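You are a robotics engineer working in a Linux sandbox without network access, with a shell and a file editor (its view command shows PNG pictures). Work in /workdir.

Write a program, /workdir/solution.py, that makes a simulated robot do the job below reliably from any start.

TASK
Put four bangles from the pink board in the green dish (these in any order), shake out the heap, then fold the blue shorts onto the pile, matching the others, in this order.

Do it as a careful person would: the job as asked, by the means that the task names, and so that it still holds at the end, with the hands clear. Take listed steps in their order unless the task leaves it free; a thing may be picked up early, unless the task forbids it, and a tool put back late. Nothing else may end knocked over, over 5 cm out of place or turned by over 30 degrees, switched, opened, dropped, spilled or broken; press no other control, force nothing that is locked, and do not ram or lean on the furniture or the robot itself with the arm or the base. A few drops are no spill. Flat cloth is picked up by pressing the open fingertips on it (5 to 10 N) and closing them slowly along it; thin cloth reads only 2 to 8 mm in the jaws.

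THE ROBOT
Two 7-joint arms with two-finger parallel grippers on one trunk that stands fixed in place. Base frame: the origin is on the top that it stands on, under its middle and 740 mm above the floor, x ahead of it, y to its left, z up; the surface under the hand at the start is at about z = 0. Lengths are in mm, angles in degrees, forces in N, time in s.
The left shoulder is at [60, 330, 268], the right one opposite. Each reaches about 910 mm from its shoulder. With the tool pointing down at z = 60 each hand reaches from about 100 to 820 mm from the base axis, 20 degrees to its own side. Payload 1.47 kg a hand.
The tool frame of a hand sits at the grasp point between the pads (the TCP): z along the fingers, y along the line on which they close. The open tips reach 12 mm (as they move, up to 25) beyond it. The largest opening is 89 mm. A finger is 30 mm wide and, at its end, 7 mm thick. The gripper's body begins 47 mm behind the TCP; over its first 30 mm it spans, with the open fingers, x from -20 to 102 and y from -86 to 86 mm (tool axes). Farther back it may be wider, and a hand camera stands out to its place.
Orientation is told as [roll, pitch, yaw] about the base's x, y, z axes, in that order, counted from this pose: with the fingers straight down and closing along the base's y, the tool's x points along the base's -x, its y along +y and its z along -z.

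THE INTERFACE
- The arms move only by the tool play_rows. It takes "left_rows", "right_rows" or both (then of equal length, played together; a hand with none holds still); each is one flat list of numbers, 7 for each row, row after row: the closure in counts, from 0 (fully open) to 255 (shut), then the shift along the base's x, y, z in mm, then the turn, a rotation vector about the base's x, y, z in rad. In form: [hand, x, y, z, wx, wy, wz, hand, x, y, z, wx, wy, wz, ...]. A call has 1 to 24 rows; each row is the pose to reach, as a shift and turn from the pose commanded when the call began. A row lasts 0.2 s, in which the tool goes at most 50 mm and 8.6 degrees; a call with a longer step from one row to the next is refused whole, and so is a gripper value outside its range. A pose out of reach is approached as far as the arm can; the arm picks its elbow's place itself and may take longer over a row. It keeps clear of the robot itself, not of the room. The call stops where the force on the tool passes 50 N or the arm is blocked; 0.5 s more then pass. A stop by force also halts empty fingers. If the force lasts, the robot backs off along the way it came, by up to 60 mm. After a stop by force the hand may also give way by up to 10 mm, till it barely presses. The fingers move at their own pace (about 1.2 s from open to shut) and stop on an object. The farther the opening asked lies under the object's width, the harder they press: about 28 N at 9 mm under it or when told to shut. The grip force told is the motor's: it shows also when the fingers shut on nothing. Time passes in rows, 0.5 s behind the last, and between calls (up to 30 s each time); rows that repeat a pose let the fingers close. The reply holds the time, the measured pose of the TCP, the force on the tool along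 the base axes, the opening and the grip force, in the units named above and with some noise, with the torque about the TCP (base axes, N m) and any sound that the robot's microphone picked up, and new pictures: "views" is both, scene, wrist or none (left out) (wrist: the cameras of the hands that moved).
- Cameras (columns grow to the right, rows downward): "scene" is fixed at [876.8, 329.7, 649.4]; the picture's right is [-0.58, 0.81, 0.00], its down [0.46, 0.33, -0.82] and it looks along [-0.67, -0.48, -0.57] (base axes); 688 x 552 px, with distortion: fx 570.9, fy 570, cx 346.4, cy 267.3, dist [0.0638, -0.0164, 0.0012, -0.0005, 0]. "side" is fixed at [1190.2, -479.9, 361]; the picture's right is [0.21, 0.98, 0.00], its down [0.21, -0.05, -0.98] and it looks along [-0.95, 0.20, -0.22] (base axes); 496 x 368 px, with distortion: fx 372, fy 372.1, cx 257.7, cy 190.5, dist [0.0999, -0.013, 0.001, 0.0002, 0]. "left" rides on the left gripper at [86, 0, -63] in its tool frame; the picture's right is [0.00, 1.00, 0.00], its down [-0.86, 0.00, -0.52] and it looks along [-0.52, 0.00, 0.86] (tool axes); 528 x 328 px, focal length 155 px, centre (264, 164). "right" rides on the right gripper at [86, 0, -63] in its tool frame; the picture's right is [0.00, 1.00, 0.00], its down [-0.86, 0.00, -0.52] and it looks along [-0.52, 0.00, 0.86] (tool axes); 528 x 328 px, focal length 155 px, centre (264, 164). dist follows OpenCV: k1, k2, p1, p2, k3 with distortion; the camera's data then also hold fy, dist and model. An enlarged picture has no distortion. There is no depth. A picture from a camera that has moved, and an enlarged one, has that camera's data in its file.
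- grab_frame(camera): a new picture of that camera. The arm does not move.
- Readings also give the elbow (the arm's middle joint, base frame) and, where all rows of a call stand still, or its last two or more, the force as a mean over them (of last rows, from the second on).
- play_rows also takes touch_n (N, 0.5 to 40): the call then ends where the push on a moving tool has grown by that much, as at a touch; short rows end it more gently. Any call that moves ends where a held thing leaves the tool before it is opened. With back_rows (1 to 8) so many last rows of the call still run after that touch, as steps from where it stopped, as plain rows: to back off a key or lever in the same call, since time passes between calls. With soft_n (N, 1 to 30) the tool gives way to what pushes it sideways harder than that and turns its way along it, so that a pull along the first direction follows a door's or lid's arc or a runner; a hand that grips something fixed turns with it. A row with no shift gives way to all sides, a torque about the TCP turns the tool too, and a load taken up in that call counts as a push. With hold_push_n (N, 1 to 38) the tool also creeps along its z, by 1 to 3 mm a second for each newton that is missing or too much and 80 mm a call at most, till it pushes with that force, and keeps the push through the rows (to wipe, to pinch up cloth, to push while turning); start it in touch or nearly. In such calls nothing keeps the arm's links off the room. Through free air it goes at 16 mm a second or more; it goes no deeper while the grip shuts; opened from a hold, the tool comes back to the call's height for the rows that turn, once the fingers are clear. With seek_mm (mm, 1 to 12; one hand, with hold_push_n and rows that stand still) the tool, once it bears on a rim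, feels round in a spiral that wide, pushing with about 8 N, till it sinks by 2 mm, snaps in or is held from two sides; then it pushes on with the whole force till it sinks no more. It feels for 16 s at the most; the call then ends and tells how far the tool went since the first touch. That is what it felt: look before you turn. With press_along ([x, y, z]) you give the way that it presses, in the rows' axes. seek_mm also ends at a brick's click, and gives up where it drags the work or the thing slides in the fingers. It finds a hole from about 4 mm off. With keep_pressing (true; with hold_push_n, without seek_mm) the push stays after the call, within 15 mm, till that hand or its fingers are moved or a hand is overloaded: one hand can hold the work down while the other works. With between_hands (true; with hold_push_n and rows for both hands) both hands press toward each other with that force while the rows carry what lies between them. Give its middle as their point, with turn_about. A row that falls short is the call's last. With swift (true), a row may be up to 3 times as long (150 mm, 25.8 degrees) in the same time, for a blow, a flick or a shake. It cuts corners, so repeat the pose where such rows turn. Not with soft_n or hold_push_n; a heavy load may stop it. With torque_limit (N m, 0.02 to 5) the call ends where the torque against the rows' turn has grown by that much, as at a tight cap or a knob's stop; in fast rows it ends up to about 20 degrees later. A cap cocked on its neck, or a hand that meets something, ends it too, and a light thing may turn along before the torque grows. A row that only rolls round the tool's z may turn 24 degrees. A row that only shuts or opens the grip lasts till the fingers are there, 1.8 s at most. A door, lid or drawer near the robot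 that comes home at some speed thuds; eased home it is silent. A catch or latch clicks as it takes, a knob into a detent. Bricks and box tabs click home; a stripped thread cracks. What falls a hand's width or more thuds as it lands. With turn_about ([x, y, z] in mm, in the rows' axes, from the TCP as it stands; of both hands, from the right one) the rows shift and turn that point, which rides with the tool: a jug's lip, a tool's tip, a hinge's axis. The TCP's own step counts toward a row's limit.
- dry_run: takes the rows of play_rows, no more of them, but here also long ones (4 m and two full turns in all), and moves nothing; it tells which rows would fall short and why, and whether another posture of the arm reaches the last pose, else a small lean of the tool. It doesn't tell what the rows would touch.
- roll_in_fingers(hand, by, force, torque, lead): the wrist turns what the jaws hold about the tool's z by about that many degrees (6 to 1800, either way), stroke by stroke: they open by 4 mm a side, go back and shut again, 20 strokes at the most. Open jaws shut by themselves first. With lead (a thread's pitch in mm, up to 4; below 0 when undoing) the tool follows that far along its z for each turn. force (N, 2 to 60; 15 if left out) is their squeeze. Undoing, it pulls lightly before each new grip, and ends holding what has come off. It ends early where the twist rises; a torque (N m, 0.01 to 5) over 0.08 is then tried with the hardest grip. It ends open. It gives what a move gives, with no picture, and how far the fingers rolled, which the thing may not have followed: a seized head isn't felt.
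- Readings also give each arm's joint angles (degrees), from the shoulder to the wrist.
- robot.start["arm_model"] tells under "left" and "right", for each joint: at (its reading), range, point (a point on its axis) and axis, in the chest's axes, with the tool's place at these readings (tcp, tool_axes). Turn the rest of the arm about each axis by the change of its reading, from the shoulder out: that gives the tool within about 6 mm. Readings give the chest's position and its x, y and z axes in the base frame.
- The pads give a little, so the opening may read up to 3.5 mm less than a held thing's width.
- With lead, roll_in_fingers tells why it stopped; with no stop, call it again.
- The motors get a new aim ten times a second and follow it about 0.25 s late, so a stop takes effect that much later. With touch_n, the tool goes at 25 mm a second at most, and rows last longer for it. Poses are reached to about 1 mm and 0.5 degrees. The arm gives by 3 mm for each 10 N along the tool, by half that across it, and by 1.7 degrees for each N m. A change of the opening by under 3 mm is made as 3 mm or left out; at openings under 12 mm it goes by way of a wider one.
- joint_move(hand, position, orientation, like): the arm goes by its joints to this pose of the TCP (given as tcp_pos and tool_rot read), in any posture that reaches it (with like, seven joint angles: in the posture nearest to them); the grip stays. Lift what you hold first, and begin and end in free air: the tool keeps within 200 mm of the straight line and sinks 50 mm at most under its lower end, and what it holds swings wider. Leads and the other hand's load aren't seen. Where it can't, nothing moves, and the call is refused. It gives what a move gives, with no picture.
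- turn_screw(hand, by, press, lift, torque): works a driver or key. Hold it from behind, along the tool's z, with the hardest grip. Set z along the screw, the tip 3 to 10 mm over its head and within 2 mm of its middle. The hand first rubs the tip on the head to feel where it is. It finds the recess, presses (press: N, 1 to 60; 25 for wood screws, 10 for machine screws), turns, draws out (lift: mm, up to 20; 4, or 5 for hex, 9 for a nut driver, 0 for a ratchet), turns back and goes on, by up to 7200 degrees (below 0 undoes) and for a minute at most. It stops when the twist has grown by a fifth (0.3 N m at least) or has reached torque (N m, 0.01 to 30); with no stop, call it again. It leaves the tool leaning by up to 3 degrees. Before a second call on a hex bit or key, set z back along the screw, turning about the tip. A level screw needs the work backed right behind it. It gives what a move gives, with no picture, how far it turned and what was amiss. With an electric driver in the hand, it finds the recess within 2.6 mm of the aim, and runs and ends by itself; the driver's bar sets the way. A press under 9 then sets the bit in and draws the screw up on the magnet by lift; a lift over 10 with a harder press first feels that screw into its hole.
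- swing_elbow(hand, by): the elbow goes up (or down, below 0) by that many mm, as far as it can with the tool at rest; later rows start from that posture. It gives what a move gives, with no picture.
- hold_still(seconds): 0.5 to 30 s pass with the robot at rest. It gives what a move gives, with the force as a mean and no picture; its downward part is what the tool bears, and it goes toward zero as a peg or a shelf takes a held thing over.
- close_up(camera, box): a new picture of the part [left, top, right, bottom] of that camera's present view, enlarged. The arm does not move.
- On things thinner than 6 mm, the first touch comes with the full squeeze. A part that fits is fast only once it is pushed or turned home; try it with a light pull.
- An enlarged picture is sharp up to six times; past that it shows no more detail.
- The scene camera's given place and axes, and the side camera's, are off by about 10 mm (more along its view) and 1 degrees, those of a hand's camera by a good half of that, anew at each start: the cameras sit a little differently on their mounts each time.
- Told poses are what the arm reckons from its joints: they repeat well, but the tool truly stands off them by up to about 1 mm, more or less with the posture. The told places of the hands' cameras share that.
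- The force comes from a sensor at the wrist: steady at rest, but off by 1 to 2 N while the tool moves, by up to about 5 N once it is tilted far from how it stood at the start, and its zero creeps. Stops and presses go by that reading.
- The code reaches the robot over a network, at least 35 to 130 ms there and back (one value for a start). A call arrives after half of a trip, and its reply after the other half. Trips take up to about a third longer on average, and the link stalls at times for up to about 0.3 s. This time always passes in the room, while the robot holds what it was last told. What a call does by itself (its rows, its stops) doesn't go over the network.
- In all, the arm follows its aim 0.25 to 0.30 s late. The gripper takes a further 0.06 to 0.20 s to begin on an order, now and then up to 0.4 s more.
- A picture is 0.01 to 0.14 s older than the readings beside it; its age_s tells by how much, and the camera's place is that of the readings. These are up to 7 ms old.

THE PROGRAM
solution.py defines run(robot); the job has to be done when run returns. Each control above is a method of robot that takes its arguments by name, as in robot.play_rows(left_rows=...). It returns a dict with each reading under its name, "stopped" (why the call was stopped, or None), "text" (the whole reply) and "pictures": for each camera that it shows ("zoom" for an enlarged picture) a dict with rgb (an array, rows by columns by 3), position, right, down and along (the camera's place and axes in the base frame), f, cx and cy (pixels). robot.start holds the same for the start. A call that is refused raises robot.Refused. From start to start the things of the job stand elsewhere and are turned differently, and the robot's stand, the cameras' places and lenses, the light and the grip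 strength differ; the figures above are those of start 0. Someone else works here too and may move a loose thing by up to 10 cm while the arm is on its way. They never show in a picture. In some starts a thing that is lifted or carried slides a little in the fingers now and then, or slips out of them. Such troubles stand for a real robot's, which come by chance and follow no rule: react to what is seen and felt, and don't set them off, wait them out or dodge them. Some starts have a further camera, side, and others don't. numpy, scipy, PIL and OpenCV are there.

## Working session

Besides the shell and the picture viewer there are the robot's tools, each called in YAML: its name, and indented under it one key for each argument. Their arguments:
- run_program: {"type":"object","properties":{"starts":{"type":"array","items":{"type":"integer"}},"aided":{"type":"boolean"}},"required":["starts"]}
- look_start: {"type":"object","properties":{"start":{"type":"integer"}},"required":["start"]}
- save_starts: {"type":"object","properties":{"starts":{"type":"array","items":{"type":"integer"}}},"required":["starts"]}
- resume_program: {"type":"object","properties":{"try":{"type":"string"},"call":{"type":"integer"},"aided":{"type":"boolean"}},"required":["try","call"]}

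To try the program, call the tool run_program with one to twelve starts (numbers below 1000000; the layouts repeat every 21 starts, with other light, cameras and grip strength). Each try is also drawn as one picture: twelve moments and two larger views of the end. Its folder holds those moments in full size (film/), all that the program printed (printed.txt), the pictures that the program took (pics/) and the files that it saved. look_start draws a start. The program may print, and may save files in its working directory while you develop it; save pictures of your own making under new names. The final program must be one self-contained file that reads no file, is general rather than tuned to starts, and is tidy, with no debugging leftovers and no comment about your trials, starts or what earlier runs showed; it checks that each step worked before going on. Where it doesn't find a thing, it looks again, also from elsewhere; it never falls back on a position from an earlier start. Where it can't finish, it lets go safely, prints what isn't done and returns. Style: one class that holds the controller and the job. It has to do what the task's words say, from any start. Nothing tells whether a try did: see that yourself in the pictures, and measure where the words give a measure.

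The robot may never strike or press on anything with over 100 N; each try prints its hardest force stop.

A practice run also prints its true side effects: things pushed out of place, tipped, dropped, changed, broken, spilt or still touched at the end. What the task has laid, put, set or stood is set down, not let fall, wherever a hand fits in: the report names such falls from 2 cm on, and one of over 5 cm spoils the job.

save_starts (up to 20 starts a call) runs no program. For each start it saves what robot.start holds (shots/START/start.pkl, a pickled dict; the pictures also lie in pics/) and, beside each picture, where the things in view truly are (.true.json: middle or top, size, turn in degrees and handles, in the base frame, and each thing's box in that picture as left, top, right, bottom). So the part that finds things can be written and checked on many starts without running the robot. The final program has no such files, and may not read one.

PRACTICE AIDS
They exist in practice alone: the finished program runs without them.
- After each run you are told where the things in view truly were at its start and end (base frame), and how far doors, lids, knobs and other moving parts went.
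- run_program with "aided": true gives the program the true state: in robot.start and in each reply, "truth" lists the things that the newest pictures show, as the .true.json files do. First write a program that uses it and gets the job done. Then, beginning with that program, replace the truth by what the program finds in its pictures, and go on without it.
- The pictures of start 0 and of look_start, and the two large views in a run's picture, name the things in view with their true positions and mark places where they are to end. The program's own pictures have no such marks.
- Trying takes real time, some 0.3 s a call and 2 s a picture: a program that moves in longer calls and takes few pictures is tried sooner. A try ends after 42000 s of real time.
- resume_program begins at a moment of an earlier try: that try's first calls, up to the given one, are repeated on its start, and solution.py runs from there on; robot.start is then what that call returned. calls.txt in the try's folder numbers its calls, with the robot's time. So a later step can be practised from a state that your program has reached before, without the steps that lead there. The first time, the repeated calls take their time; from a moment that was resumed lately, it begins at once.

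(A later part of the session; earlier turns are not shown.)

```bash
cd /workdir && wc -l src/*.py && ls runs | tail -30
```

```text
  353 src/base.py
   89 src/dev.py
   17 src/e1.py
   22 src/e10.py
   18 src/e2.py
   19 src/e3.py
   45 src/e4.py
   52 src/e5.py
   50 src/e6.py
    8 src/e7.py
   34 src/e8.py
   23 src/e9.py
  893 src/job.py
   25 src/x.py
   74 src/x_fold.py
 1722 total
024_start1
024_start11
024_start12
024_start2
024_start3
024_start4
024_start5
024_start6
024_start7
024_start8
024_start9
025_start7
026_start7
027_start7
028_start7
029_start7
030_start7
031_start7
032_start0
032_start1
032_start11
032_start12
032_start13
032_start14
032_start15
032_start2
032_start3
032_start4
032_start6
032_start8
```

```bash
cd /workdir && sed -n 1,420p src/job.py
```

```text
"""Put the bangles in the dish, shake out the shorts and fold them onto the pile.

Lengths are in mm and angles in degrees, in the robot's base frame.
"""
from itertools import combinations

import cv2
import numpy as np
from scipy.ndimage import minimum_filter1d
from scipy.optimize import least_squares
from scipy.spatial.transform import Rotation

HANDS = ("left", "right")
SHOULDER = {"left": np.array([60.0, 330.0]), "right": np.array([60.0, -330.0])}
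DOWN = np.diag([-1.0, 1.0, -1.0])
UP = np.array([0.0, 0.0, 1.0])
OPEN = 89.0
TABLE_FRONT = 600.0

BANGLES = 4
RING_RADIUS = 26.5
RING_HEIGHT = 14.0
DISH_SIDE = 145.0
DISH_RIM = 30.0
PILE_TOP = 43.0
PILE_LENGTH = 280.0
PILE_WIDTH = 319.0
WAIST = 375.0
WAISTBAND = 37.0
RISE = 285.0
GRIP_LEVEL = 330.0
GRIP_WIDTH = 292.0


def unit(angle):
    return np.array([np.cos(np.radians(angle)), np.sin(np.radians(angle)), 0.0])


def heading(vector):
    return float(np.degrees(np.arctan2(vector[1], vector[0])))


def wrap(angle, middle=0.0, period=360.0):
    return (angle - middle + period / 2) % period + middle - period / 2


def at(point, z):
    return np.array([point[0], point[1], z], float)


def apart(a, b):
    return float(np.hypot(a[0] - b[0], a[1] - b[1]))


def tool(spin, lean=0.0, toward=0.0):
    """A hand pointing down, turned by spin, its fingers then leant toward a heading."""
    tilt = Rotation.from_rotvec(unit(toward - 90) * np.radians(lean))
    return (tilt * Rotation.from_euler("z", spin, degrees=True)).as_matrix() @ DOWN


class Job:
    def __init__(self, robot):
        self.robot = robot
        self.now = robot.start
        self.opening = {hand: OPEN for hand in HANDS}
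        self.mount = {hand: np.zeros(6) for hand in HANDS}
        self.white = {}
        self.dish = None
        self.stored = []
        self.pile = None
        self.bite = 36.0

    # Readings

    def position(self, hand):
        return np.array(self.now[hand + "_tcp_pos"], float)

    def rotation(self, hand):
        turn = Rotation.from_euler("xyz", self.now[hand + "_tool_rot"], degrees=True)
        return turn.as_matrix() @ DOWN

    def force(self, hand):
        return np.array(self.now[hand + "_force"], float)

    def gap(self, hand):
        return self.now[hand + "_finger_gap"]

    def holds(self, hand):
        return self.opening[hand] == 0 and self.gap(hand) > 0.8

    def require_hold(self, *hands):
        for hand in hands:
            if not self.holds(hand):
                raise RuntimeError(f"the {hand} hand holds nothing")

    # Motion

    @staticmethod
    def counts(opening):
        return float(np.clip(255 * (1 - opening / OPEN), 0, 255))

    @staticmethod
    def between(start, goal, step, turn):
        """Poses from start to goal, for the same hands, no more than step and turn apart."""
        spans = {hand: (goal[hand][0] - p, Rotation.from_matrix(goal[hand][1] @ r.T).as_rotvec())
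                 for hand, (p, r) in start.items()}
        count = max(max(np.linalg.norm(shift) / step, np.degrees(np.linalg.norm(w)) / turn)
                    for shift, w in spans.values())
        count = max(1, int(np.ceil(count)))
        return [{hand: (start[hand][0] + shift * k / count,
                        Rotation.from_rotvec(w * k / count).as_matrix() @ start[hand][1])
                 for hand, (shift, w) in spans.items()} for k in range(1, count + 1)]

    def poses(self, hands):
        return {hand: (self.position(hand), self.rotation(hand)) for hand in hands}

    def play(self, poses, **options):
        rows = {}
        for hand, (p0, r0) in self.poses(poses[0]).items():
            rows[hand + "_rows"] = [
                float(value) for pose in poses
                for value in (self.counts(self.opening[hand]), *(pose[hand][0] - p0),
                              *Rotation.from_matrix(pose[hand][1] @ r0.T).as_rotvec())]
        self.now = self.robot.play_rows(views="none", **rows, **options)
        return self.now["stopped"]

    def follow(self, waypoints, step=48.0, rest=0, **options):
        """Go through waypoints, each a dict of hand: (position, rotation or None).

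        With touch_n, tell whether something was touched; any other stop is an error.
        """
        last = self.poses(waypoints[0])
        path = []
        for waypoint in waypoints:
            goal = {hand: (np.array(p, float), last[hand][1] if r is None else r)
                    for hand, (p, r) in waypoint.items()}
            path += self.between(last, goal, step, 8.3)
            last = goal
        path += [last] * rest
        while path:
            bridge = self.between(self.poses(last), path[0], 49.5, 8.5)[:-1][:12]
            count = 24 - len(bridge)
            if len(bridge) == 12:
                raise RuntimeError("a pose is out of reach")
            stopped = self.play(bridge + path[:count], **options)
            if stopped and "touch_n" in options and "changed by" in stopped:
                return True
            if stopped:
                raise RuntimeError(stopped)
            path = path[count:]
        return False

    def move(self, hand, position, rotation=None, **options):
        return self.follow([{hand: (position, rotation)}], **options)

    def shift(self, hand, by, **options):
        return self.move(hand, self.position(hand) + by, **options)

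    def travel(self, hand, position, spin, lean=0.0, toward=0.0, rest=1):
        """Go through free air to a pose, ending with the elbow up and the wrist unflipped."""
        rotation = tool(spin, lean, toward)
        joints = self.now[hand + "_joint angles"]
        if abs(joints[2]) > 20 or abs(joints[4]) > 80 or joints[5] < 10 or joints[1] < -30:
            self.by_joints(hand, position, spin, rotation)
        self.follow(self.turning_way(hand, position, spin, rotation), rest=rest)
        if abs(self.now[hand + "_joint angles"][2]) > 40:
            self.by_joints(hand, position, spin, rotation)

    def by_joints(self, hand, position, spin, rotation):
        bearing = heading(np.array(position[:2]) - SHOULDER[hand])
        sign = 1 if hand == "right" else -1
        like = [sign * bearing, 0, 0, 110, 0, 70, sign * wrap(bearing + 180 - spin)]
        angles = Rotation.from_matrix(rotation @ DOWN).as_euler("xyz", degrees=True)
        try:
            self.now = self.robot.joint_move(hand=hand, position=[float(v) for v in position],
                                             orientation=angles.tolist(), like=like)
        except self.robot.Refused as refusal:
            print("going straight, as the joint move was refused:", refusal)

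    def turning_way(self, hand, position, spin, rotation):
        """Waypoints to a pose which turn the hand the way round that its wrist allows."""
        bearing = heading(self.position(hand)[:2] - SHOULDER[hand])
        present = wrap(heading(self.rotation(hand)[:, 1]) - 90, bearing + 180)
        way = [{hand: (position, rotation)}]
        if abs(spin - present) > 150:
            way.insert(0, {hand: ((self.position(hand) + position) / 2, tool((spin + present) / 2))})
        return way

    def jaws(self, hands, *openings, **options):
        row = [float(value) for opening in openings
               for value in (self.counts(opening), 0, 0, 0, 0, 0, 0)]
        self.opening.update({hand: openings[-1] for hand in hands})
        self.now = self.robot.play_rows(views="none", **{hand + "_rows": row for hand in hands},
                                        **options)

    def pinch(self, targets, opening, height=0.0):
        """Press the open fingertips on cloth and gather it; targets is hand: (point, rotation)."""
        self.opening.update({hand: opening for hand in targets})
        self.follow([{hand: (at(p, max(height, self.ground(p)) + z), r) for hand, (p, r) in targets.items()}
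                     for z in (100, 56)], step=40)
        for hand, (point, rotation) in targets.items():
            if apart(self.position(hand), point) > 12:
                raise RuntimeError(f"the {hand} hand does not reach the cloth")
            if not self.move(hand, at(point, 4), rotation, step=10, touch_n=4):
                raise RuntimeError(f"the {hand} hand felt no cloth")
        self.jaws(list(targets), 5.0, 0.0, hold_push_n=7, press_along=[0, 0, -1])
        self.require_hold(*targets)

    # Pictures

    def view(self, hand, around=None, size=None):
        """A picture of a hand's camera, enlarged to size mm around a point if one is given."""
        whole = self.balanced(self.robot.grab_frame(camera=hand)["pictures"][hand], hand)
        if around is None:
            return whole
        half = whole["focal"] * size / 2 / np.linalg.norm(around - whole["origin"])
        limit = np.array(whole["rgb"].shape[1::-1])
        middle = np.clip(self.pixels(whole, around), 20, limit - 20)
        box = [*np.maximum(middle - half, 0), *np.minimum(middle + half, limit)]
        reply = self.robot.close_up(camera=hand, box=[int(v) for v in box])
        return self.balanced(reply["pictures"]["zoom"], hand)

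    def balanced(self, picture, hand):
        """A picture with its camera's data, scaled so that the table is a grey of 1."""
        rgb = picture["rgb"].astype(np.float32)
        smooth = cv2.blur(rgb, (5, 5))[::4, ::4].reshape(-1, 3) + 1
        light = smooth.mean(axis=1)
        bright = light > 0.45 * np.percentile(light, 95)
        light, tints = light[bright], (smooth / light[:, None])[bright]
        white = self.white.setdefault(hand, np.median(tints, axis=0))
        grey = np.abs(tints - white).sum(axis=1) < 0.08
        if grey.mean() > 0.15:
            white, light = np.median(tints[grey], axis=0), light[grey]
        return {"rgb": rgb / (white * np.median(light)).astype(np.float32), "hand": hand,
                "origin": np.array(picture["position"], float),
                "axes": np.array([picture[k] for k in ("right", "down", "along")], float).T,
                "focal": picture["f"], "centre": np.array([picture["cx"], picture["cy"]])}

    def camera(self, view):
        """The camera's place and axes, with what is known about its mount put right."""
        mount = self.mount[view["hand"]]
        turn = Rotation.from_rotvec(np.radians(mount[3:])).as_matrix()
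        return view["origin"] + view["axes"] @ mount[:3], view["axes"] @ turn

    def pixels(self, view, points):
        origin, axes = self.camera(view)
        local = (np.asarray(points) - origin) @ axes
        return view["centre"] + view["focal"] * local[..., :2] / np.maximum(local[..., 2:], 1e-3)

    def rays(self, view, pixels):
        origin, axes = self.camera(view)
        local = (np.asarray(pixels, float) - view["centre"]) / view["focal"]
        rays = np.concatenate([local, np.ones_like(local[..., :1])], axis=-1) @ axes.T
        return origin, rays / np.linalg.norm(rays, axis=-1, keepdims=True)

    def sample(self, view, points):
        pixels = self.pixels(view, points).astype(np.float32)
        return cv2.remap(view["rgb"], pixels, None, cv2.INTER_LINEAR)

    def plan(self, view, middle, reach, z):
        """The level plane at height z, a pixel to the mm, x along the rows; and its first point."""
        first = np.array(middle[:2], float) - reach
        x, y = np.meshgrid(*(np.arange(2 * reach) + c for c in first))
        return self.sample(view, np.stack([x, y, np.full_like(x, z)], axis=-1)), first

    @staticmethod
    def colours(image, blur=1.0):
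        """Brightness, and the shares by which green exceeds blue and red."""
        red, green, blue = cv2.split(cv2.GaussianBlur(image, (0, 0), blur))
        total = red + green + blue + 0.15
        return total / 3, (green - blue) / total, (green - red) / total

    @classmethod
    def denim(cls, image):
        light, over_blue, over_red = cls.colours(image)
        return (light > 0.13) & (over_red - over_blue > 0.065) & (over_blue < -0.02)

    @staticmethod
    def border(mask, least):
        """The outline of a mask's largest patch in steps of a pixel; None if under least pixels."""
        found = cv2.findContours(mask.astype(np.uint8), cv2.RETR_EXTERNAL, cv2.CHAIN_APPROX_NONE)[0]
        largest = max(found, key=cv2.contourArea, default=None)
        if largest is None or cv2.contourArea(largest) < least:
            return None
        points = largest[:, 0].astype(float)
        points = sum(np.roll(points, k, axis=0) for k in (-1, 0, 1)) / 3
        length = np.cumsum(np.linalg.norm(points - np.roll(points, 1, axis=0), axis=1))
        marks = np.arange(length[-1])
        return np.stack([np.interp(marks, length, p, period=length[-1]) for p in points.T], axis=1)

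    @staticmethod
    def corners(outline, span, widest):
        """The indices and angles of an outline's convex corners."""
        back, ahead = ((np.roll(outline, k, axis=0) - outline)[:, :2] @ [1, 1j] for k in (span, -span))
        angles = np.angle(ahead * back.conj(), deg=True) % 360
        sharpest = angles == minimum_filter1d(angles, 2 * span + 1, mode="wrap")
        indices = np.flatnonzero(sharpest & (angles < widest))
        return indices, angles[indices]

    def overlook(self, point, height, spin=180.0, size=None):
        """Look down on a point with the right hand's camera, clear of its fingers."""
        outward = at(point, 0) - 68 * unit(spin - 180) - at(SHOULDER["right"], 0)
        place = at(SHOULDER["right"], height) + outward * max(1, 260 / np.linalg.norm(outward))
        self.opening["right"] = OPEN
        self.travel("right", place, spin, 14, spin - 180)
        return self.view("right", None if size is None else at(point, 0), size)

    # The things on the board

    def find_rings(self, view, middle, reach):
        image, first = self.plan(view, middle, reach, RING_HEIGHT)
        light, over_blue, over_red = self.colours(image)
        gold = np.clip((over_blue - 0.045) / 0.04, 0, 1) * (light > 0.2) * (over_red < 0.01)
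        gold = gold.astype(np.float32)
        wide = cv2.dilate(gold, cv2.getStructuringElement(cv2.MORPH_ELLIPSE, (9, 9)))
        offsets = [np.round(RING_RADIUS * unit(a)[:2]).astype(int) for a in range(0, 360, 15)]
        around = sum(np.roll(wide, offset, axis=(0, 1)) for offset in offsets) / len(offsets)
        radius = np.hypot(*np.mgrid[-40:41, -40:41])
        kernel = np.exp(-0.5 * ((radius - RING_RADIUS) / 5) ** 2).astype(np.float32)
        match = cv2.filter2D(gold, -1, kernel / kernel.sum())
        match *= (around > 0.75) & (cv2.blur(gold, (11, 11)) < 0.5)
        rings = []
        while match.max() > 0.15:
            row, column = np.unravel_index(match.argmax(), match.shape)
            rings.append(at(first + [column, row], RING_HEIGHT))
            cv2.circle(match, (int(column), int(row)), 36, 0, -1)
        return rings

    def find_dish(self, view, middle, reach):
        """The middle of the dish's rim and the heading of a side."""
        image, first = self.plan(view, middle, reach, DISH_RIM)
        light, over_blue, over_red = self.colours(image)
        green = ((over_red > 0.035) & (over_blue > -0.005) & (light > 0.16)).astype(np.uint8)
        green = cv2.morphologyEx(green, cv2.MORPH_OPEN, np.ones((3, 3), np.uint8))
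        count, labels = cv2.connectedComponents(cv2.dilate(green, np.ones((25, 25), np.uint8)))
        for label in range(1, count):
            points = np.argwhere((labels == label) & (green > 0))[:, ::-1].astype(np.float32)
            centre, sides, angle = cv2.minAreaRect(points)
            if all(DISH_SIDE - 12 < side < DISH_SIDE + 25 for side in sides):
                return at(first + centre, DISH_RIM), wrap(angle, 0, 90)
        return None

    def find_pile(self, view, middle, reach):
        """The corner where the top garment's two folds meet, and the heading of its long edge."""
        image, first = self.plan(view, middle, reach, PILE_TOP - 5)
        light, over_blue, over_red = self.colours(image, 2.0)
        cream = (light > 0.6) & (over_blue > 0.014) & (over_red > -0.04) & (over_red < 0.01)
        cream = cv2.morphologyEx(cream.astype(np.uint8), cv2.MORPH_OPEN, np.ones((15, 15), np.uint8))
        outline = self.border(cream, 45000)
        if outline is None:
            return None
        outline = outline + first
        angle = wrap(cv2.minAreaRect(outline.astype(np.float32))[2], 0, 90)
        for _ in range(3):
            along, across = outline @ unit(angle)[:2], outline @ unit(angle + 90)[:2]
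            front, side = np.percentile(along, 95), np.percentile(across, 5)
            on_front = (along > front - 14) & (across > side + 25) & (across < side + 210)
            on_side = (across < side + 14) & (along < front - 25) & (along > front - 240)
            if min(on_front.sum(), on_side.sum()) < 90:
                return None
            slopes = (np.polyfit(along[on_side], across[on_side], 1)[0],
                      -np.polyfit(across[on_front], along[on_front], 1)[0])
            point = (np.median(along[on_front]) * unit(angle)
                     + np.median(across[on_side]) * unit(angle + 90))
            angle += np.degrees(np.mean(slopes))
        return at(point, PILE_TOP - 5), angle

    def calibrate(self, views):
        """Fit the right camera's mount so that several views agree on the things of the board."""
        marks, sightings = [], []
        for view in views:
            things = self.find_dish(view, (450, -80), 400), self.find_pile(view, (260, 0), 340)
            for point in self.find_rings(view, (450, -120), 340) + [t[0] for t in things if t]:
                known = [k for k, mark in enumerate(marks) if np.linalg.norm(mark - point) < 30]
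                if not known:
                    marks.append(point)
                sightings.append((view, known[0] if known else len(marks) - 1, self.pixels(view, point)))
        if not sightings:
            return
        marks = np.array(marks)

        def misfit(x):
            self.mount["right"], places = x[:6], x[6:].reshape(-1, 3)
            errors = [(self.pixels(view, places[k]) - pixel) / view["focal"] * 300
                      for view, k, pixel in sightings]
            return np.concatenate([*errors, x[:6] / [5, 5, 10, 0.7, 0.7, 0.7], (places - marks)[:, 2] / 3])

        start = np.concatenate([self.mount["right"], marks.ravel()])
        self.mount["right"] = least_squares(misfit, start, loss="soft_l1", f_scale=1.5, max_nfev=15).x[:6]

    # The shorts in the pictures

    def cloth_outline(self, view, middle, reach, z=8.0):
        """The outline of the shorts, which lie z above the table or the pile."""
        image, first = self.plan(view, middle, reach, z)
        outline = self.border(self.denim(image), 4000)
        if outline is None:
            return None
        outline = np.column_stack([outline + first, np.zeros(len(outline))])
        origin = self.camera(view)[0]
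        raised = outline + (at(origin, 0) - outline) * PILE_TOP / (origin[2] - z)
        return np.where(self.ground(raised)[:, None] > 0, raised, outline)

    def ground(self, points):
        """The height of the pile's top where points lie over it, and 0 elsewhere."""
        if self.pile is None:
            return np.zeros(np.shape(points)[:-1])
        corner, angle = self.pile
        along, across = ((np.asarray(points) - corner) @ unit(angle + a) for a in (180, 90))
        return PILE_TOP * ((along > -10) & (along < PILE_LENGTH + 10) & (across > -10) & (across < PILE_WIDTH))

    def band_likeness(self, view, tip, along, inward):
        """How much the cloth beside an edge looks like the waistband: stitched, and smooth else."""
        s, t = np.meshgrid(np.arange(12.0, 62.0), np.arange(5.0, WAISTBAND + 15))
        strip = self.sample(view, at(tip, 8) + s[..., None] * along + t[..., None] * inward)
        if self.denim(strip).mean() < 0.9:
            return -2.0
        light = np.log(strip.sum(axis=2) + 0.05)
        above, line, below = light[20:-8], light[24:-4], light[28:]
        stitching = np.minimum(np.clip(above - line, -0.1, 0.1).mean(axis=1),
```

```bash
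cd /workdir && sed -n 420,900p src/job.py
```

```text
        stitching = np.minimum(np.clip(above - line, -0.1, 0.1).mean(axis=1),
                               np.clip(below - line, -0.1, 0.1).mean(axis=1)).max()
        shading = np.ptp(np.percentile(cv2.medianBlur(light[:36], 5), [4, 96]))
        return min(stitching / 0.02, 1.5) - max(shading - 0.15, 0) / 0.15

    def waist_corners(self, view, outline):
        """Corners as (likeness to the waist's, tip, way of the waist, way of the side), best first."""
        found = []
        for index, angle in zip(*self.corners(outline, 18, 130)):
            for sign in (1, -1):
                around = np.roll(outline, -index, axis=0)
                waist, side = around[sign * np.arange(8, 66)], around[-sign * np.arange(8, 30)]
                along = unit(heading(waist[-15:].mean(axis=0) - waist[:15].mean(axis=0)))
                inward = np.cross(UP, along)
                inward *= np.sign((side[-1] - around[0]) @ inward)
                tip = np.median(waist @ inward) * inward + np.median(side @ along) * along
                beside = np.array([[tip - 14 * along + 20 * inward, tip + 20 * along - 14 * inward]])
                if self.sample(view, beside).mean(axis=2).min() > 0.4:
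                    likeness = (self.band_likeness(view, tip, along, inward)
                                + np.exp(-np.ptp(waist @ inward) / 5) - abs(angle - 95) / 40)
                    found.append((likeness, tip, along, inward))
        return sorted(found, key=lambda corner: -corner[0])

    def find_free_corner(self, views):
        """The waist's other corner, where the silhouettes of the hanging shorts agree on a tip."""
        top = self.position("right")
        sights = []
        for view in views:
            outline = self.border(self.denim(view["rgb"]), 1500)
            if outline is None:
                continue
            distance = np.linalg.norm(view["origin"] - top + WAIST * UP)
            indices, angles = self.corners(outline, max(5, int(18 * view["focal"] / distance)), 140)
            tips = outline[indices]
            inside = np.all((tips > 4) & (tips < np.array(view["rgb"].shape[1::-1]) - 5), axis=1)
            if inside.any():
                sights.append((*self.rays(view, tips[inside]), np.minimum((160 - angles[inside]) / 60, 1)))
        best, corner = 1.0, None
        for (a, first, _), (b, second, _) in combinations(sights, 2):
            for ray in first:
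                for other in second:
                    s, t = np.linalg.lstsq(np.stack([ray, -other], axis=1), b - a, rcond=None)[0]
                    point = (a + s * ray + b + t * other) / 2
                    if not (WAIST - 55 < top[2] - point[2] < WAIST + 5 and 40 < apart(point, top) < 160
                            and ray @ other < 0.96):
                        continue
                    support = sum(
                        np.max(weights * np.exp(-np.sum(np.cross(rays, point - origin) ** 2, axis=1) / 250))
                        for origin, rays, weights in sights)
                    if support > best:
                        best, corner = support, point
        return corner

    def measure_open(self, view):
        """The waist's middle, the seam's heading and the outline in their terms, or None.

        The outline's two columns run down the seam and to its left.
        """
        outline = self.cloth_outline(view, (380, -380), 450)
        if outline is None:
            return None
        tips = outline[self.corners(outline, 25, 140)[0]]
        pairs = [(a, b) for a in tips for b in tips
                 if max(a[0], b[0]) < 330 and a[1] - b[1] > WAIST - 55 and apart(a, b) < WAIST + 35]
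        if not pairs:
            return None
        left, right = min(pairs, key=lambda pair: pair[0][0] + pair[1][0])
        waist, angle = (left + right) / 2, heading(left - right) - 90
        along, across = (outline - waist) @ unit(angle), (outline - waist) @ unit(angle + 90)
        central = np.abs(across) < 60
        notch = np.argmin(np.where(central & (along > 100), along, np.inf))
        start = np.median(along[central & (along < 100)])
        waist = waist + start * unit(angle)
        if abs(along[notch] - start - RISE) > 35:
            return None
        angle = heading(outline[notch] - waist)
        return waist, angle, (outline - waist) @ np.array([unit(angle), unit(angle + 90)]).T

    @staticmethod
    def sides(shape, level):
        """How far an outline in the seam's terms reaches to the right and to the left at a level."""
        cut = shape[np.abs(shape[:, 0] - level) < 4, 1]
        return (-cut.min(), cut.max()) if len(cut) else (0.0, 0.0)

    def measure_halved(self, view):
        """Where the cross fold meets the middle fold, that fold's heading and the width, or None."""
        outline = self.cloth_outline(view, (380, -330), 400, z=15.0)
        if outline is None:
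            return None
        rear = np.percentile(outline[:, 0], 3)
        cuts = [outline[np.abs(outline[:, 0] - rear - s) < 3] for s in range(40, 290, 20)]
        if min(len(cut) for cut in cuts) < 2:
            return None
        edge = np.array([cut[cut[:, 1].argmin()] for cut in cuts])
        angle = np.degrees(np.arctan(np.polyfit(edge[:, 0], edge[:, 1], 1)[0]))
        relative = outline - edge.mean(axis=0)
        along, across = relative @ unit(angle), relative @ unit(angle + 90)
        on_waist = (along < -60) & (across > 25) & (across < WAIST / 2 - 35)
        if on_waist.sum() < 50:
            return None
        fold = np.median(along[on_waist]) + PILE_LENGTH
        cut, band = (across[np.abs(along - s) < 8] for s in (fold, fold - PILE_LENGTH + 30))
        if min(len(cut), len(band)) < 2 or not (240 < np.ptp(cut) < 320 and 165 < np.ptp(band) < 235):
            return None
        return edge.mean(axis=0) + fold * unit(angle) + cut.min() * unit(angle + 90), angle, np.ptp(cut)

    def measure_folded(self, view):
        """How far the shorts reach beyond the pile's front, rear, right and left edges, or None."""
        corner, angle = self.pile
        outline = self.cloth_outline(view, corner, 450, z=15.0)
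        if outline is None:
            return None
        along, across = (outline - corner) @ unit(angle), (outline - corner) @ unit(angle + 90)
        return np.array([along.max(), -PILE_LENGTH - along.min(), -across.min(), across.max() - PILE_WIDTH])

    # The bangles

    def survey(self, first):
        """Look over the board from several places; give the bangles that lie outside the dish."""
        places = [((420, -270), 300, 150), ((370, 30), 380, 190), ((480, -50), 220, 260)]
        views = [self.overlook(*place) for place in places]
        if first:
            self.calibrate(views)
        self.locate_pile(views)
        sighted = [dish for dish in (self.find_dish(view, (450, -80), 400) for view in views) if dish]
        if not sighted:
            raise RuntimeError("the dish is not in sight")
        self.dish = sighted[0]
        self.inspect_dish()
        loose = []
        for view in views:
            for ring in self.find_rings(view, (380, -200), 450):
                if not self.in_dish(ring) and all(apart(ring, other) > 35 for other in loose):
                    loose.append(ring)
        return loose

    def locate_pile(self, views):
        sighted = [pile for pile in (self.find_pile(view, (260, 0), 340) for view in views) if pile]
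        if sighted:
            self.pile = tuple(np.median(part, axis=0) for part in zip(*sighted))

    def in_dish(self, point):
        middle, angle = self.dish
        return max(abs((point - middle) @ unit(angle + a)) for a in (0, 90)) < DISH_SIDE / 2

    def inspect_dish(self):
        """Look at the dish from right above it, and note where bangles lie in it."""
        for height in (170, 300):
            spin = wrap(heading(self.dish[0][:2] - SHOULDER["right"]) + 180, 180)
            view = self.overlook(self.dish[0], height, spin, size=1.8 * height)
            dish = self.find_dish(view, self.dish[0], 220)
            if dish:
                self.dish = dish
                self.stored = [ring - dish[0] for ring in self.find_rings(view, dish[0], 120)
                               if self.in_dish(ring)]
                return
        raise RuntimeError("the dish is not where it was")

    def clearance(self, point, rings):
        """The distance from a point to the nearest thing on the board."""
        boxes = [(*self.dish, [DISH_SIDE / 2, DISH_SIDE / 2])]
        if self.pile:
            corner, angle = self.pile
            middle = corner - PILE_LENGTH / 2 * unit(angle) + PILE_WIDTH / 2 * unit(angle + 90)
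            boxes.append((middle, angle, [PILE_LENGTH / 2 + 12, PILE_WIDTH / 2 + 12]))
        gaps = [apart(point, ring) - RING_RADIUS - 3 for ring in rings]
        for middle, angle, half in boxes:
            local = np.abs([(point - middle) @ unit(angle + a) for a in (0, 90)])
            gaps.append(np.linalg.norm(np.maximum(local - half, 0)))
        return min(gaps)

    def take_bangle(self, ring, rings, side, spin):
        """Pinch a bangle's wall; side is where the hand is to be of it once it is turned to spin."""
        for _ in range(3):
            others = [other for other in rings if apart(other, ring) > 35]
            bearing = heading(ring[:2] - SHOULDER["right"])
            turn = max((t for t in range(-180, 180, 15) if 25 < spin + t - bearing < 335),
                       key=lambda t: min(self.clearance(ring + 50 * unit(side + t), others), 34) - abs(t) / 40)
            self.opening["right"] = 30.0
            self.travel("right", at(ring + RING_RADIUS * unit(side + turn), 105), spin + turn)
            rings = [seen for seen in self.find_rings(self.view("right"), ring, 170) if not self.in_dish(seen)]
            expected, ring = ring, min(rings, key=lambda seen: apart(seen, ring), default=None)
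            if ring is None:
                return False
            if apart(ring, expected) < 12:
                break
        else:
            return False
        wall = ring + RING_RADIUS * unit(side + turn)
        self.move("right", at(wall, 56), step=30)
        self.move("right", at(wall, 16), step=10, touch_n=3)
        if self.position("right")[2] < 38:
            self.shift("right", 7 * UP)
            self.jaws(["right"], 0.0)
        self.move("right", at(wall, 80), step=30)
        return self.holds("right")

    def set_bangle(self, cell, spin):
        """Set the held bangle down in the corner of the dish that lies at heading cell."""
        for _ in range(3):
            middle, angle = self.dish
            turn = wrap(angle + 45 - cell, 0, 90)
            place = middle + (46 - RING_RADIUS) * unit(cell + turn)
            self.follow(self.turning_way("right", at(place, 80), spin + turn, tool(spin + turn)), rest=1)
            self.require_hold("right")
            dish = self.find_dish(self.view("right"), middle, 220)
            if not dish:
                self.shift("right", 130 * UP, rest=1)
                dish = self.find_dish(self.view("right"), middle, 260)
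                self.shift("right", -130 * UP)
            if not dish or apart(dish[0], middle) < 9:
                break
            self.dish = dish
        self.move("right", at(place, 66))
        self.move("right", at(place, 24), step=7, touch_n=3)
        self.jaws(["right"], 20.0)
        self.move("right", at(place, 100), step=40)

    def store_bangles(self):
        loose = self.survey(first=True)
        for _ in range(3 * BANGLES):
            if not loose:
                if len(self.stored) >= BANGLES:
                    return
                loose = self.survey(first=False)
                continue
            ring = loose.pop(int(np.argmin([apart(ring, self.dish[0]) for ring in loose])))
            cell = max((self.dish[1] + a for a in (45, 135, -45, -135)),
                       key=lambda a: min([apart(46 * unit(a), other) for other in self.stored] + [55]))
            spin = wrap(cell - 90, 215, 180)
            try:
                if self.take_bangle(ring, loose, cell + 180, spin):
                    self.set_bangle(cell, spin)
                    self.inspect_dish()
            except RuntimeError as trouble:
                print("with a bangle:", trouble)
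                self.release("right")
        raise RuntimeError(f"only {len(self.stored)} bangles are in the dish")

    # The shorts

    def pick_corner(self):
        """Pinch the end of the waistband with the right hand, if it shows; tell whether it did."""
        for middle in ((230, -640), (400, -400), (350, -50)):
            outline = self.cloth_outline(self.overlook(middle, 420), middle, 450)
            if outline is not None:
                break
        else:
            raise RuntimeError("the shorts are not in sight")
        spot = (outline.min(axis=0) + outline.max(axis=0)) / 2
        size = np.ptp(outline, axis=0).max() + 120
        view = self.overlook(spot, min(size - 80, 440), size=size)
        for look in range(4):
            outline = self.cloth_outline(view, spot, 420)
            corners = [] if outline is None else self.waist_corners(view, outline)
            spots = [(tip + (1 + self.bite / 2) * along + 22 * down, heading(down))
                     for likeness, tip, along, down in corners if likeness > 0.8]
            spots = [(p, down) for p, down in spots
                     if 205 < apart(p, SHOULDER["right"]) < 700 and p[0] < TABLE_FRONT - 30]
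            if not spots:
                return False
            expected, (spot, down) = spot, spots[0]
            bearing = heading(spot[:2] - SHOULDER["right"])
            spin = np.clip(wrap(down + 180, bearing + 180), bearing + 10, bearing + 350)
            if look and apart(spot, expected) < 15:
                self.pinch({"right": (spot, tool(spin))}, self.bite, height=20)
                self.hang(spin)
                return True
            self.travel("right", at(spot, 150), spin)
            view = self.view("right", at(spot, 0), 300)
        return False

    def hang(self, spin):
        """Lift the shorts by the held corner until they hang clear."""
        start = self.position("right")
        self.follow([{"right": (start + 30 * unit(spin - 180) + 125 * UP, None)},
                     {"right": ((300, (start[1] - 420) / 2, 450), tool((spin + 95) / 2))}])
        self.require_hold("right")

    def take_free_corner(self):
        """Take the hanging end of the waistband with the left hand."""
        spin = 95.0
        for attempt in range(5):
            self.opening["left"] = OPEN
            self.move("right", (350, -420, 625), tool(spin, 22, 0), step=40)
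            self.require_hold("right")
            views = []
            for place, lean, toward in (((250, -190, 360), 55, -65), ((370, -240, 360), 50, -90),
                                        ((450, -220, 310), 70, -110), ((530, -280, 310), 75, -115)):
                self.move("left", place, tool(toward + 180, lean, toward), rest=6 if not views else 1)
                views.append(self.view("left"))
            corner = self.find_free_corner(views)
            self.move("left", (420, -200, 300), tool(90, 80, -90))
            if corner is None:
                spin = 95.0 + (35, -30, 70, 0, 0)[attempt]
                continue
            outward = wrap(heading(corner - self.position("right")), 100)
            if abs(outward - 100) > 45:
                spin = np.clip(spin - (outward - 100), 15, 220)
                continue
            toward = (outward - 270) / 2
            rotation = tool(toward + 180, 80, toward)
            ahead = rotation[:, 2]
            self.follow([{"left": (corner + s * ahead + z * UP, rotation)}
                         for s, z in ((-75, -25), (12, -25), (12, 14))], step=30, rest=1)
            self.jaws(["left"], 5.0, 0.0)
            if self.holds("left"):
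                return
            self.jaws(["left"], OPEN)
            self.shift("left", -110 * ahead)
        raise RuntimeError("the waistband's other end was not caught")

    def stretch_and_shake(self):
        """Draw the waistband taut between the hands and shake the shorts out."""
        self.follow([{"left": ((420, -280, 530), tool(90, 50, -90)),
                      "right": ((420, -590, 530), tool(180, 30, -30))}], step=40)
        while self.force("right")[1] - self.force("left")[1] < 5:
            self.require_hold(*HANDS)
            if self.span() > WAIST + 30:
                raise RuntimeError("the hands do not hold the waistband's ends")
            self.shift("right", np.array([0, -12, 0]))
        poses = self.poses(HANDS)
        self.play([{hand: (p + [x, 0, z], r) for hand, (p, r) in poses.items()}
                   for x, z in ((30, 0), (-30, -40), (30, 0), (-30, -40), (0, 0), (0, 0))], swift=True)
        self.require_hold(*HANDS)

    def span(self):
        return float(np.linalg.norm(self.position("left") - self.position("right")))

    def lay_open(self, angle=-4.0, low=220.0):
        """Hang the shorts beyond the table's edge and draw them over it, waist first."""
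        half = self.span() / 2 - 2
        end = np.array([210.0, -335.0, 0.0])

        def line(x, z, turned, left, right):
            middle = at(end + (x - end[0]) * unit(angle), z)
            across = half * unit(turned + 90)
            return {"left": (middle + across, tool(*left)), "right": (middle - across, tool(*right))}

        out = (110, 65, -50), (180, 35, -20)
        self.follow([line(660, 500, 0, *out)], step=40, rest=2)
        self.require_hold(*HANDS)
        last = line(end[0], 42, angle, (90, 40, -80), (180 + angle,))
        if self.clearance(last["left"][0], []) < 45:
            last["left"][0][2] += PILE_TOP
        self.follow([line(680, low, 0, *out), line(450, 130, angle, (100, 45, -70), (185, 10, 0)), last], step=40)
        self.require_hold(*HANDS)
        self.jaws(HANDS, 50.0)
        self.follow([{"left": (self.position("left") + [10, 90, 150], None),
                      "right": (self.position("right") + [40, -20, 150], None)}])
        self.stand_by()

    def stand_by(self):
        self.opening["left"] = OPEN
        self.travel("left", (350, 130, 280), 150, rest=0)

    def spread_left_side(self, waist, angle, shape):
        """Draw the left side seam outward, which opens a pleat beside it."""
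        reach = self.sides(shape, GRIP_LEVEL)[1]
        spot = waist + GRIP_LEVEL * unit(angle) + (reach - 17) * unit(angle + 90)
        self.travel("right", (480, -640, 250), 180 + angle, rest=0)
        self.move("left", at(spot, 150), tool(180 + angle))
        self.pinch({"left": (spot, tool(180 + angle))}, 30.0)
        end = spot + (GRIP_WIDTH + 14 - reach) * unit(angle + 90)
        self.follow([{"left": (at(spot, 48), None)}, {"left": (at(end, 58), None)}], step=15)
        self.jaws(["left"], 30.0)
        self.move("left", at(end, 150))
        self.stand_by()

    def halve(self, waist, angle, shape):
        """Take the right side seam by its two ends and turn that half over onto the other."""
        def point(level, left):
            return waist + level * unit(angle) + left * unit(angle + 90)

        band, leg = self.sides(shape, 30), self.sides(shape, GRIP_LEVEL)
        edge = np.median(shape[(shape[:, 0] < 60) & (np.abs(shape[:, 1] + band[0] - 25) < 10), 0])
        spots = {"left": point(edge + 27, 16 - band[0]), "right": point(GRIP_LEVEL, 16 - leg[0])}
        ends = {"left": point(22, band[1] - 10), "right": point(GRIP_LEVEL, leg[1] - 6)}
        toward = angle - 100
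        far = tool(toward + 180, 38, toward)
        self.opening.update(left=40.0, right=28.0)
        self.travel("right", at(spots["right"], 140), 170 + angle)
        self.follow([{"left": ((330, -200, 170), tool(toward + 180, 10, toward))},
                     {"left": (at(spots["left"] + [40, 60, 0], 120), far)}])
        self.pinch({"left": (spots["left"], far)}, 40.0)
        self.pinch({"right": (spots["right"], tool(170 + angle))}, 28.0)
        way = []
        for t in np.linspace(0, 1, 9)[1:]:
            share = 0.3 * (1 - np.cos(np.pi * t)) + 0.4 * t
            turns = {"left": tool(toward + 180, 38 - 18 * t, toward),
                     "right": tool(170 + angle + 20 * t, 35 * t, angle - 90)}
            way.append({hand: (at(spots[hand] + share * (ends[hand] - spots[hand]),
                                  30 + (25 + self.ground(ends[hand])) * t
                                  + 0.38 * np.sin(np.pi * t) * apart(spots[hand], ends[hand])), turns[hand])
                        for hand in HANDS})
        self.follow(way, step=28, rest=1)
        self.require_hold(*HANDS)
        self.jaws(HANDS, 40.0)
        self.follow([{hand: (self.position(hand) + by, None) for hand in HANDS}
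                     for by in ([0, 15, 40], [0, 20, 130])], step=30)
        self.stand_by()

    def fold_onto_pile(self, fold, angle, width):
        """Lift the halved shorts by the line of the cross fold and lay them on the pile."""
        inset = 25.0
        rotation = tool(90 + angle)
        spots = {"left": fold + (width - inset) * unit(angle + 90), "right": fold + inset * unit(angle + 90)}
        self.opening.update(left=85.0, right=85.0)
        self.travel("right", at(spots["right"], 200), 90 + angle, rest=0)
        self.move("left", at(spots["left"], 200), rotation)
        self.pinch({hand: (spot, rotation) for hand, spot in spots.items()}, 85.0)
        span = self.span() + 4

        def line(point, z, turned, lean):
            leant = tool(90 + turned, lean, 180 + turned)
            return {"left": (at(point + span * unit(turned + 90), z), leant), "right": (at(point, z), leant)}

        self.follow([line(spots["right"] - 20 * unit(angle), 150, angle, 0),
                     line(spots["right"] + [-90, 60, 0], 355, angle, 0)], step=35)
        self.require_hold(*HANDS)
        corner, angle = self.pile
        front = corner + (inset + 12) * unit(angle + 90) - 3 * unit(angle)
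        rear = front - (PILE_LENGTH - 32) * unit(angle)
        self.follow([line(rear + 110 * unit(angle), 360, angle, 25)], step=35)
        self.follow([line(rear, 340, angle, 50)], step=20, rest=5)
        self.require_hold(*HANDS)
        self.follow([line(rear, 295, angle, 50), line(front - 68 * unit(angle), 105, angle, 55),
                     line(front, 70, angle, 55)], step=25, rest=1)
        self.jaws(HANDS, 36.0)
        self.follow([{hand: (self.position(hand) + s * unit(angle) + z * UP, None) for hand in HANDS}
                     for s, z in ((55, 25), (60, 140))], step=20)
        self.travel("left", (330, 330, 380), 60, rest=0)

    def look_at_pile(self):
        corner, angle = self.pile or (np.array([380.0, -130.0, 0.0]), 0.0)
        return self.overlook(corner - 120 * unit(angle) + 140 * unit(angle + 90), 380, size=620)

    def fold_shorts(self):
        if not self.pick_corner():
            raise RuntimeError("no end of the waistband shows")
        self.take_free_corner()
        self.stretch_and_shake()
        self.lay_open()
        for tug in range(3):
            lying = self.measure_open(self.overlook((380, -380), 440))
            if lying is None:
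                raise RuntimeError("the shorts do not lie open")
            if tug == 2 or self.sides(lying[2], GRIP_LEVEL)[1] > GRIP_WIDTH - 14:
                break
            self.spread_left_side(*lying)
        self.halve(*lying)
        halved = self.measure_halved(self.overlook((390, -230), 380, size=600))
        if halved is None:
            raise RuntimeError("the halves do not lie together")
        self.fold_onto_pile(*halved)
        return self.measure_folded(self.look_at_pile())

    # The whole job

    def release(self, hand):
        """Lower what a hand holds until it rests, let go and rise."""
        if self.holds(hand):
            self.move(hand, at(self.position(hand), 30), step=10, touch_n=3)
        self.jaws([hand], 30.0)
        self.move(hand, at(self.position(hand), max(self.position(hand)[2], 140)))

    def run(self):
        self.travel("left", (330, 330, 380), 60, rest=0)
        self.store_bangles()
        print(self.fold_shorts())


def run(robot):
    Job(robot).run()
```

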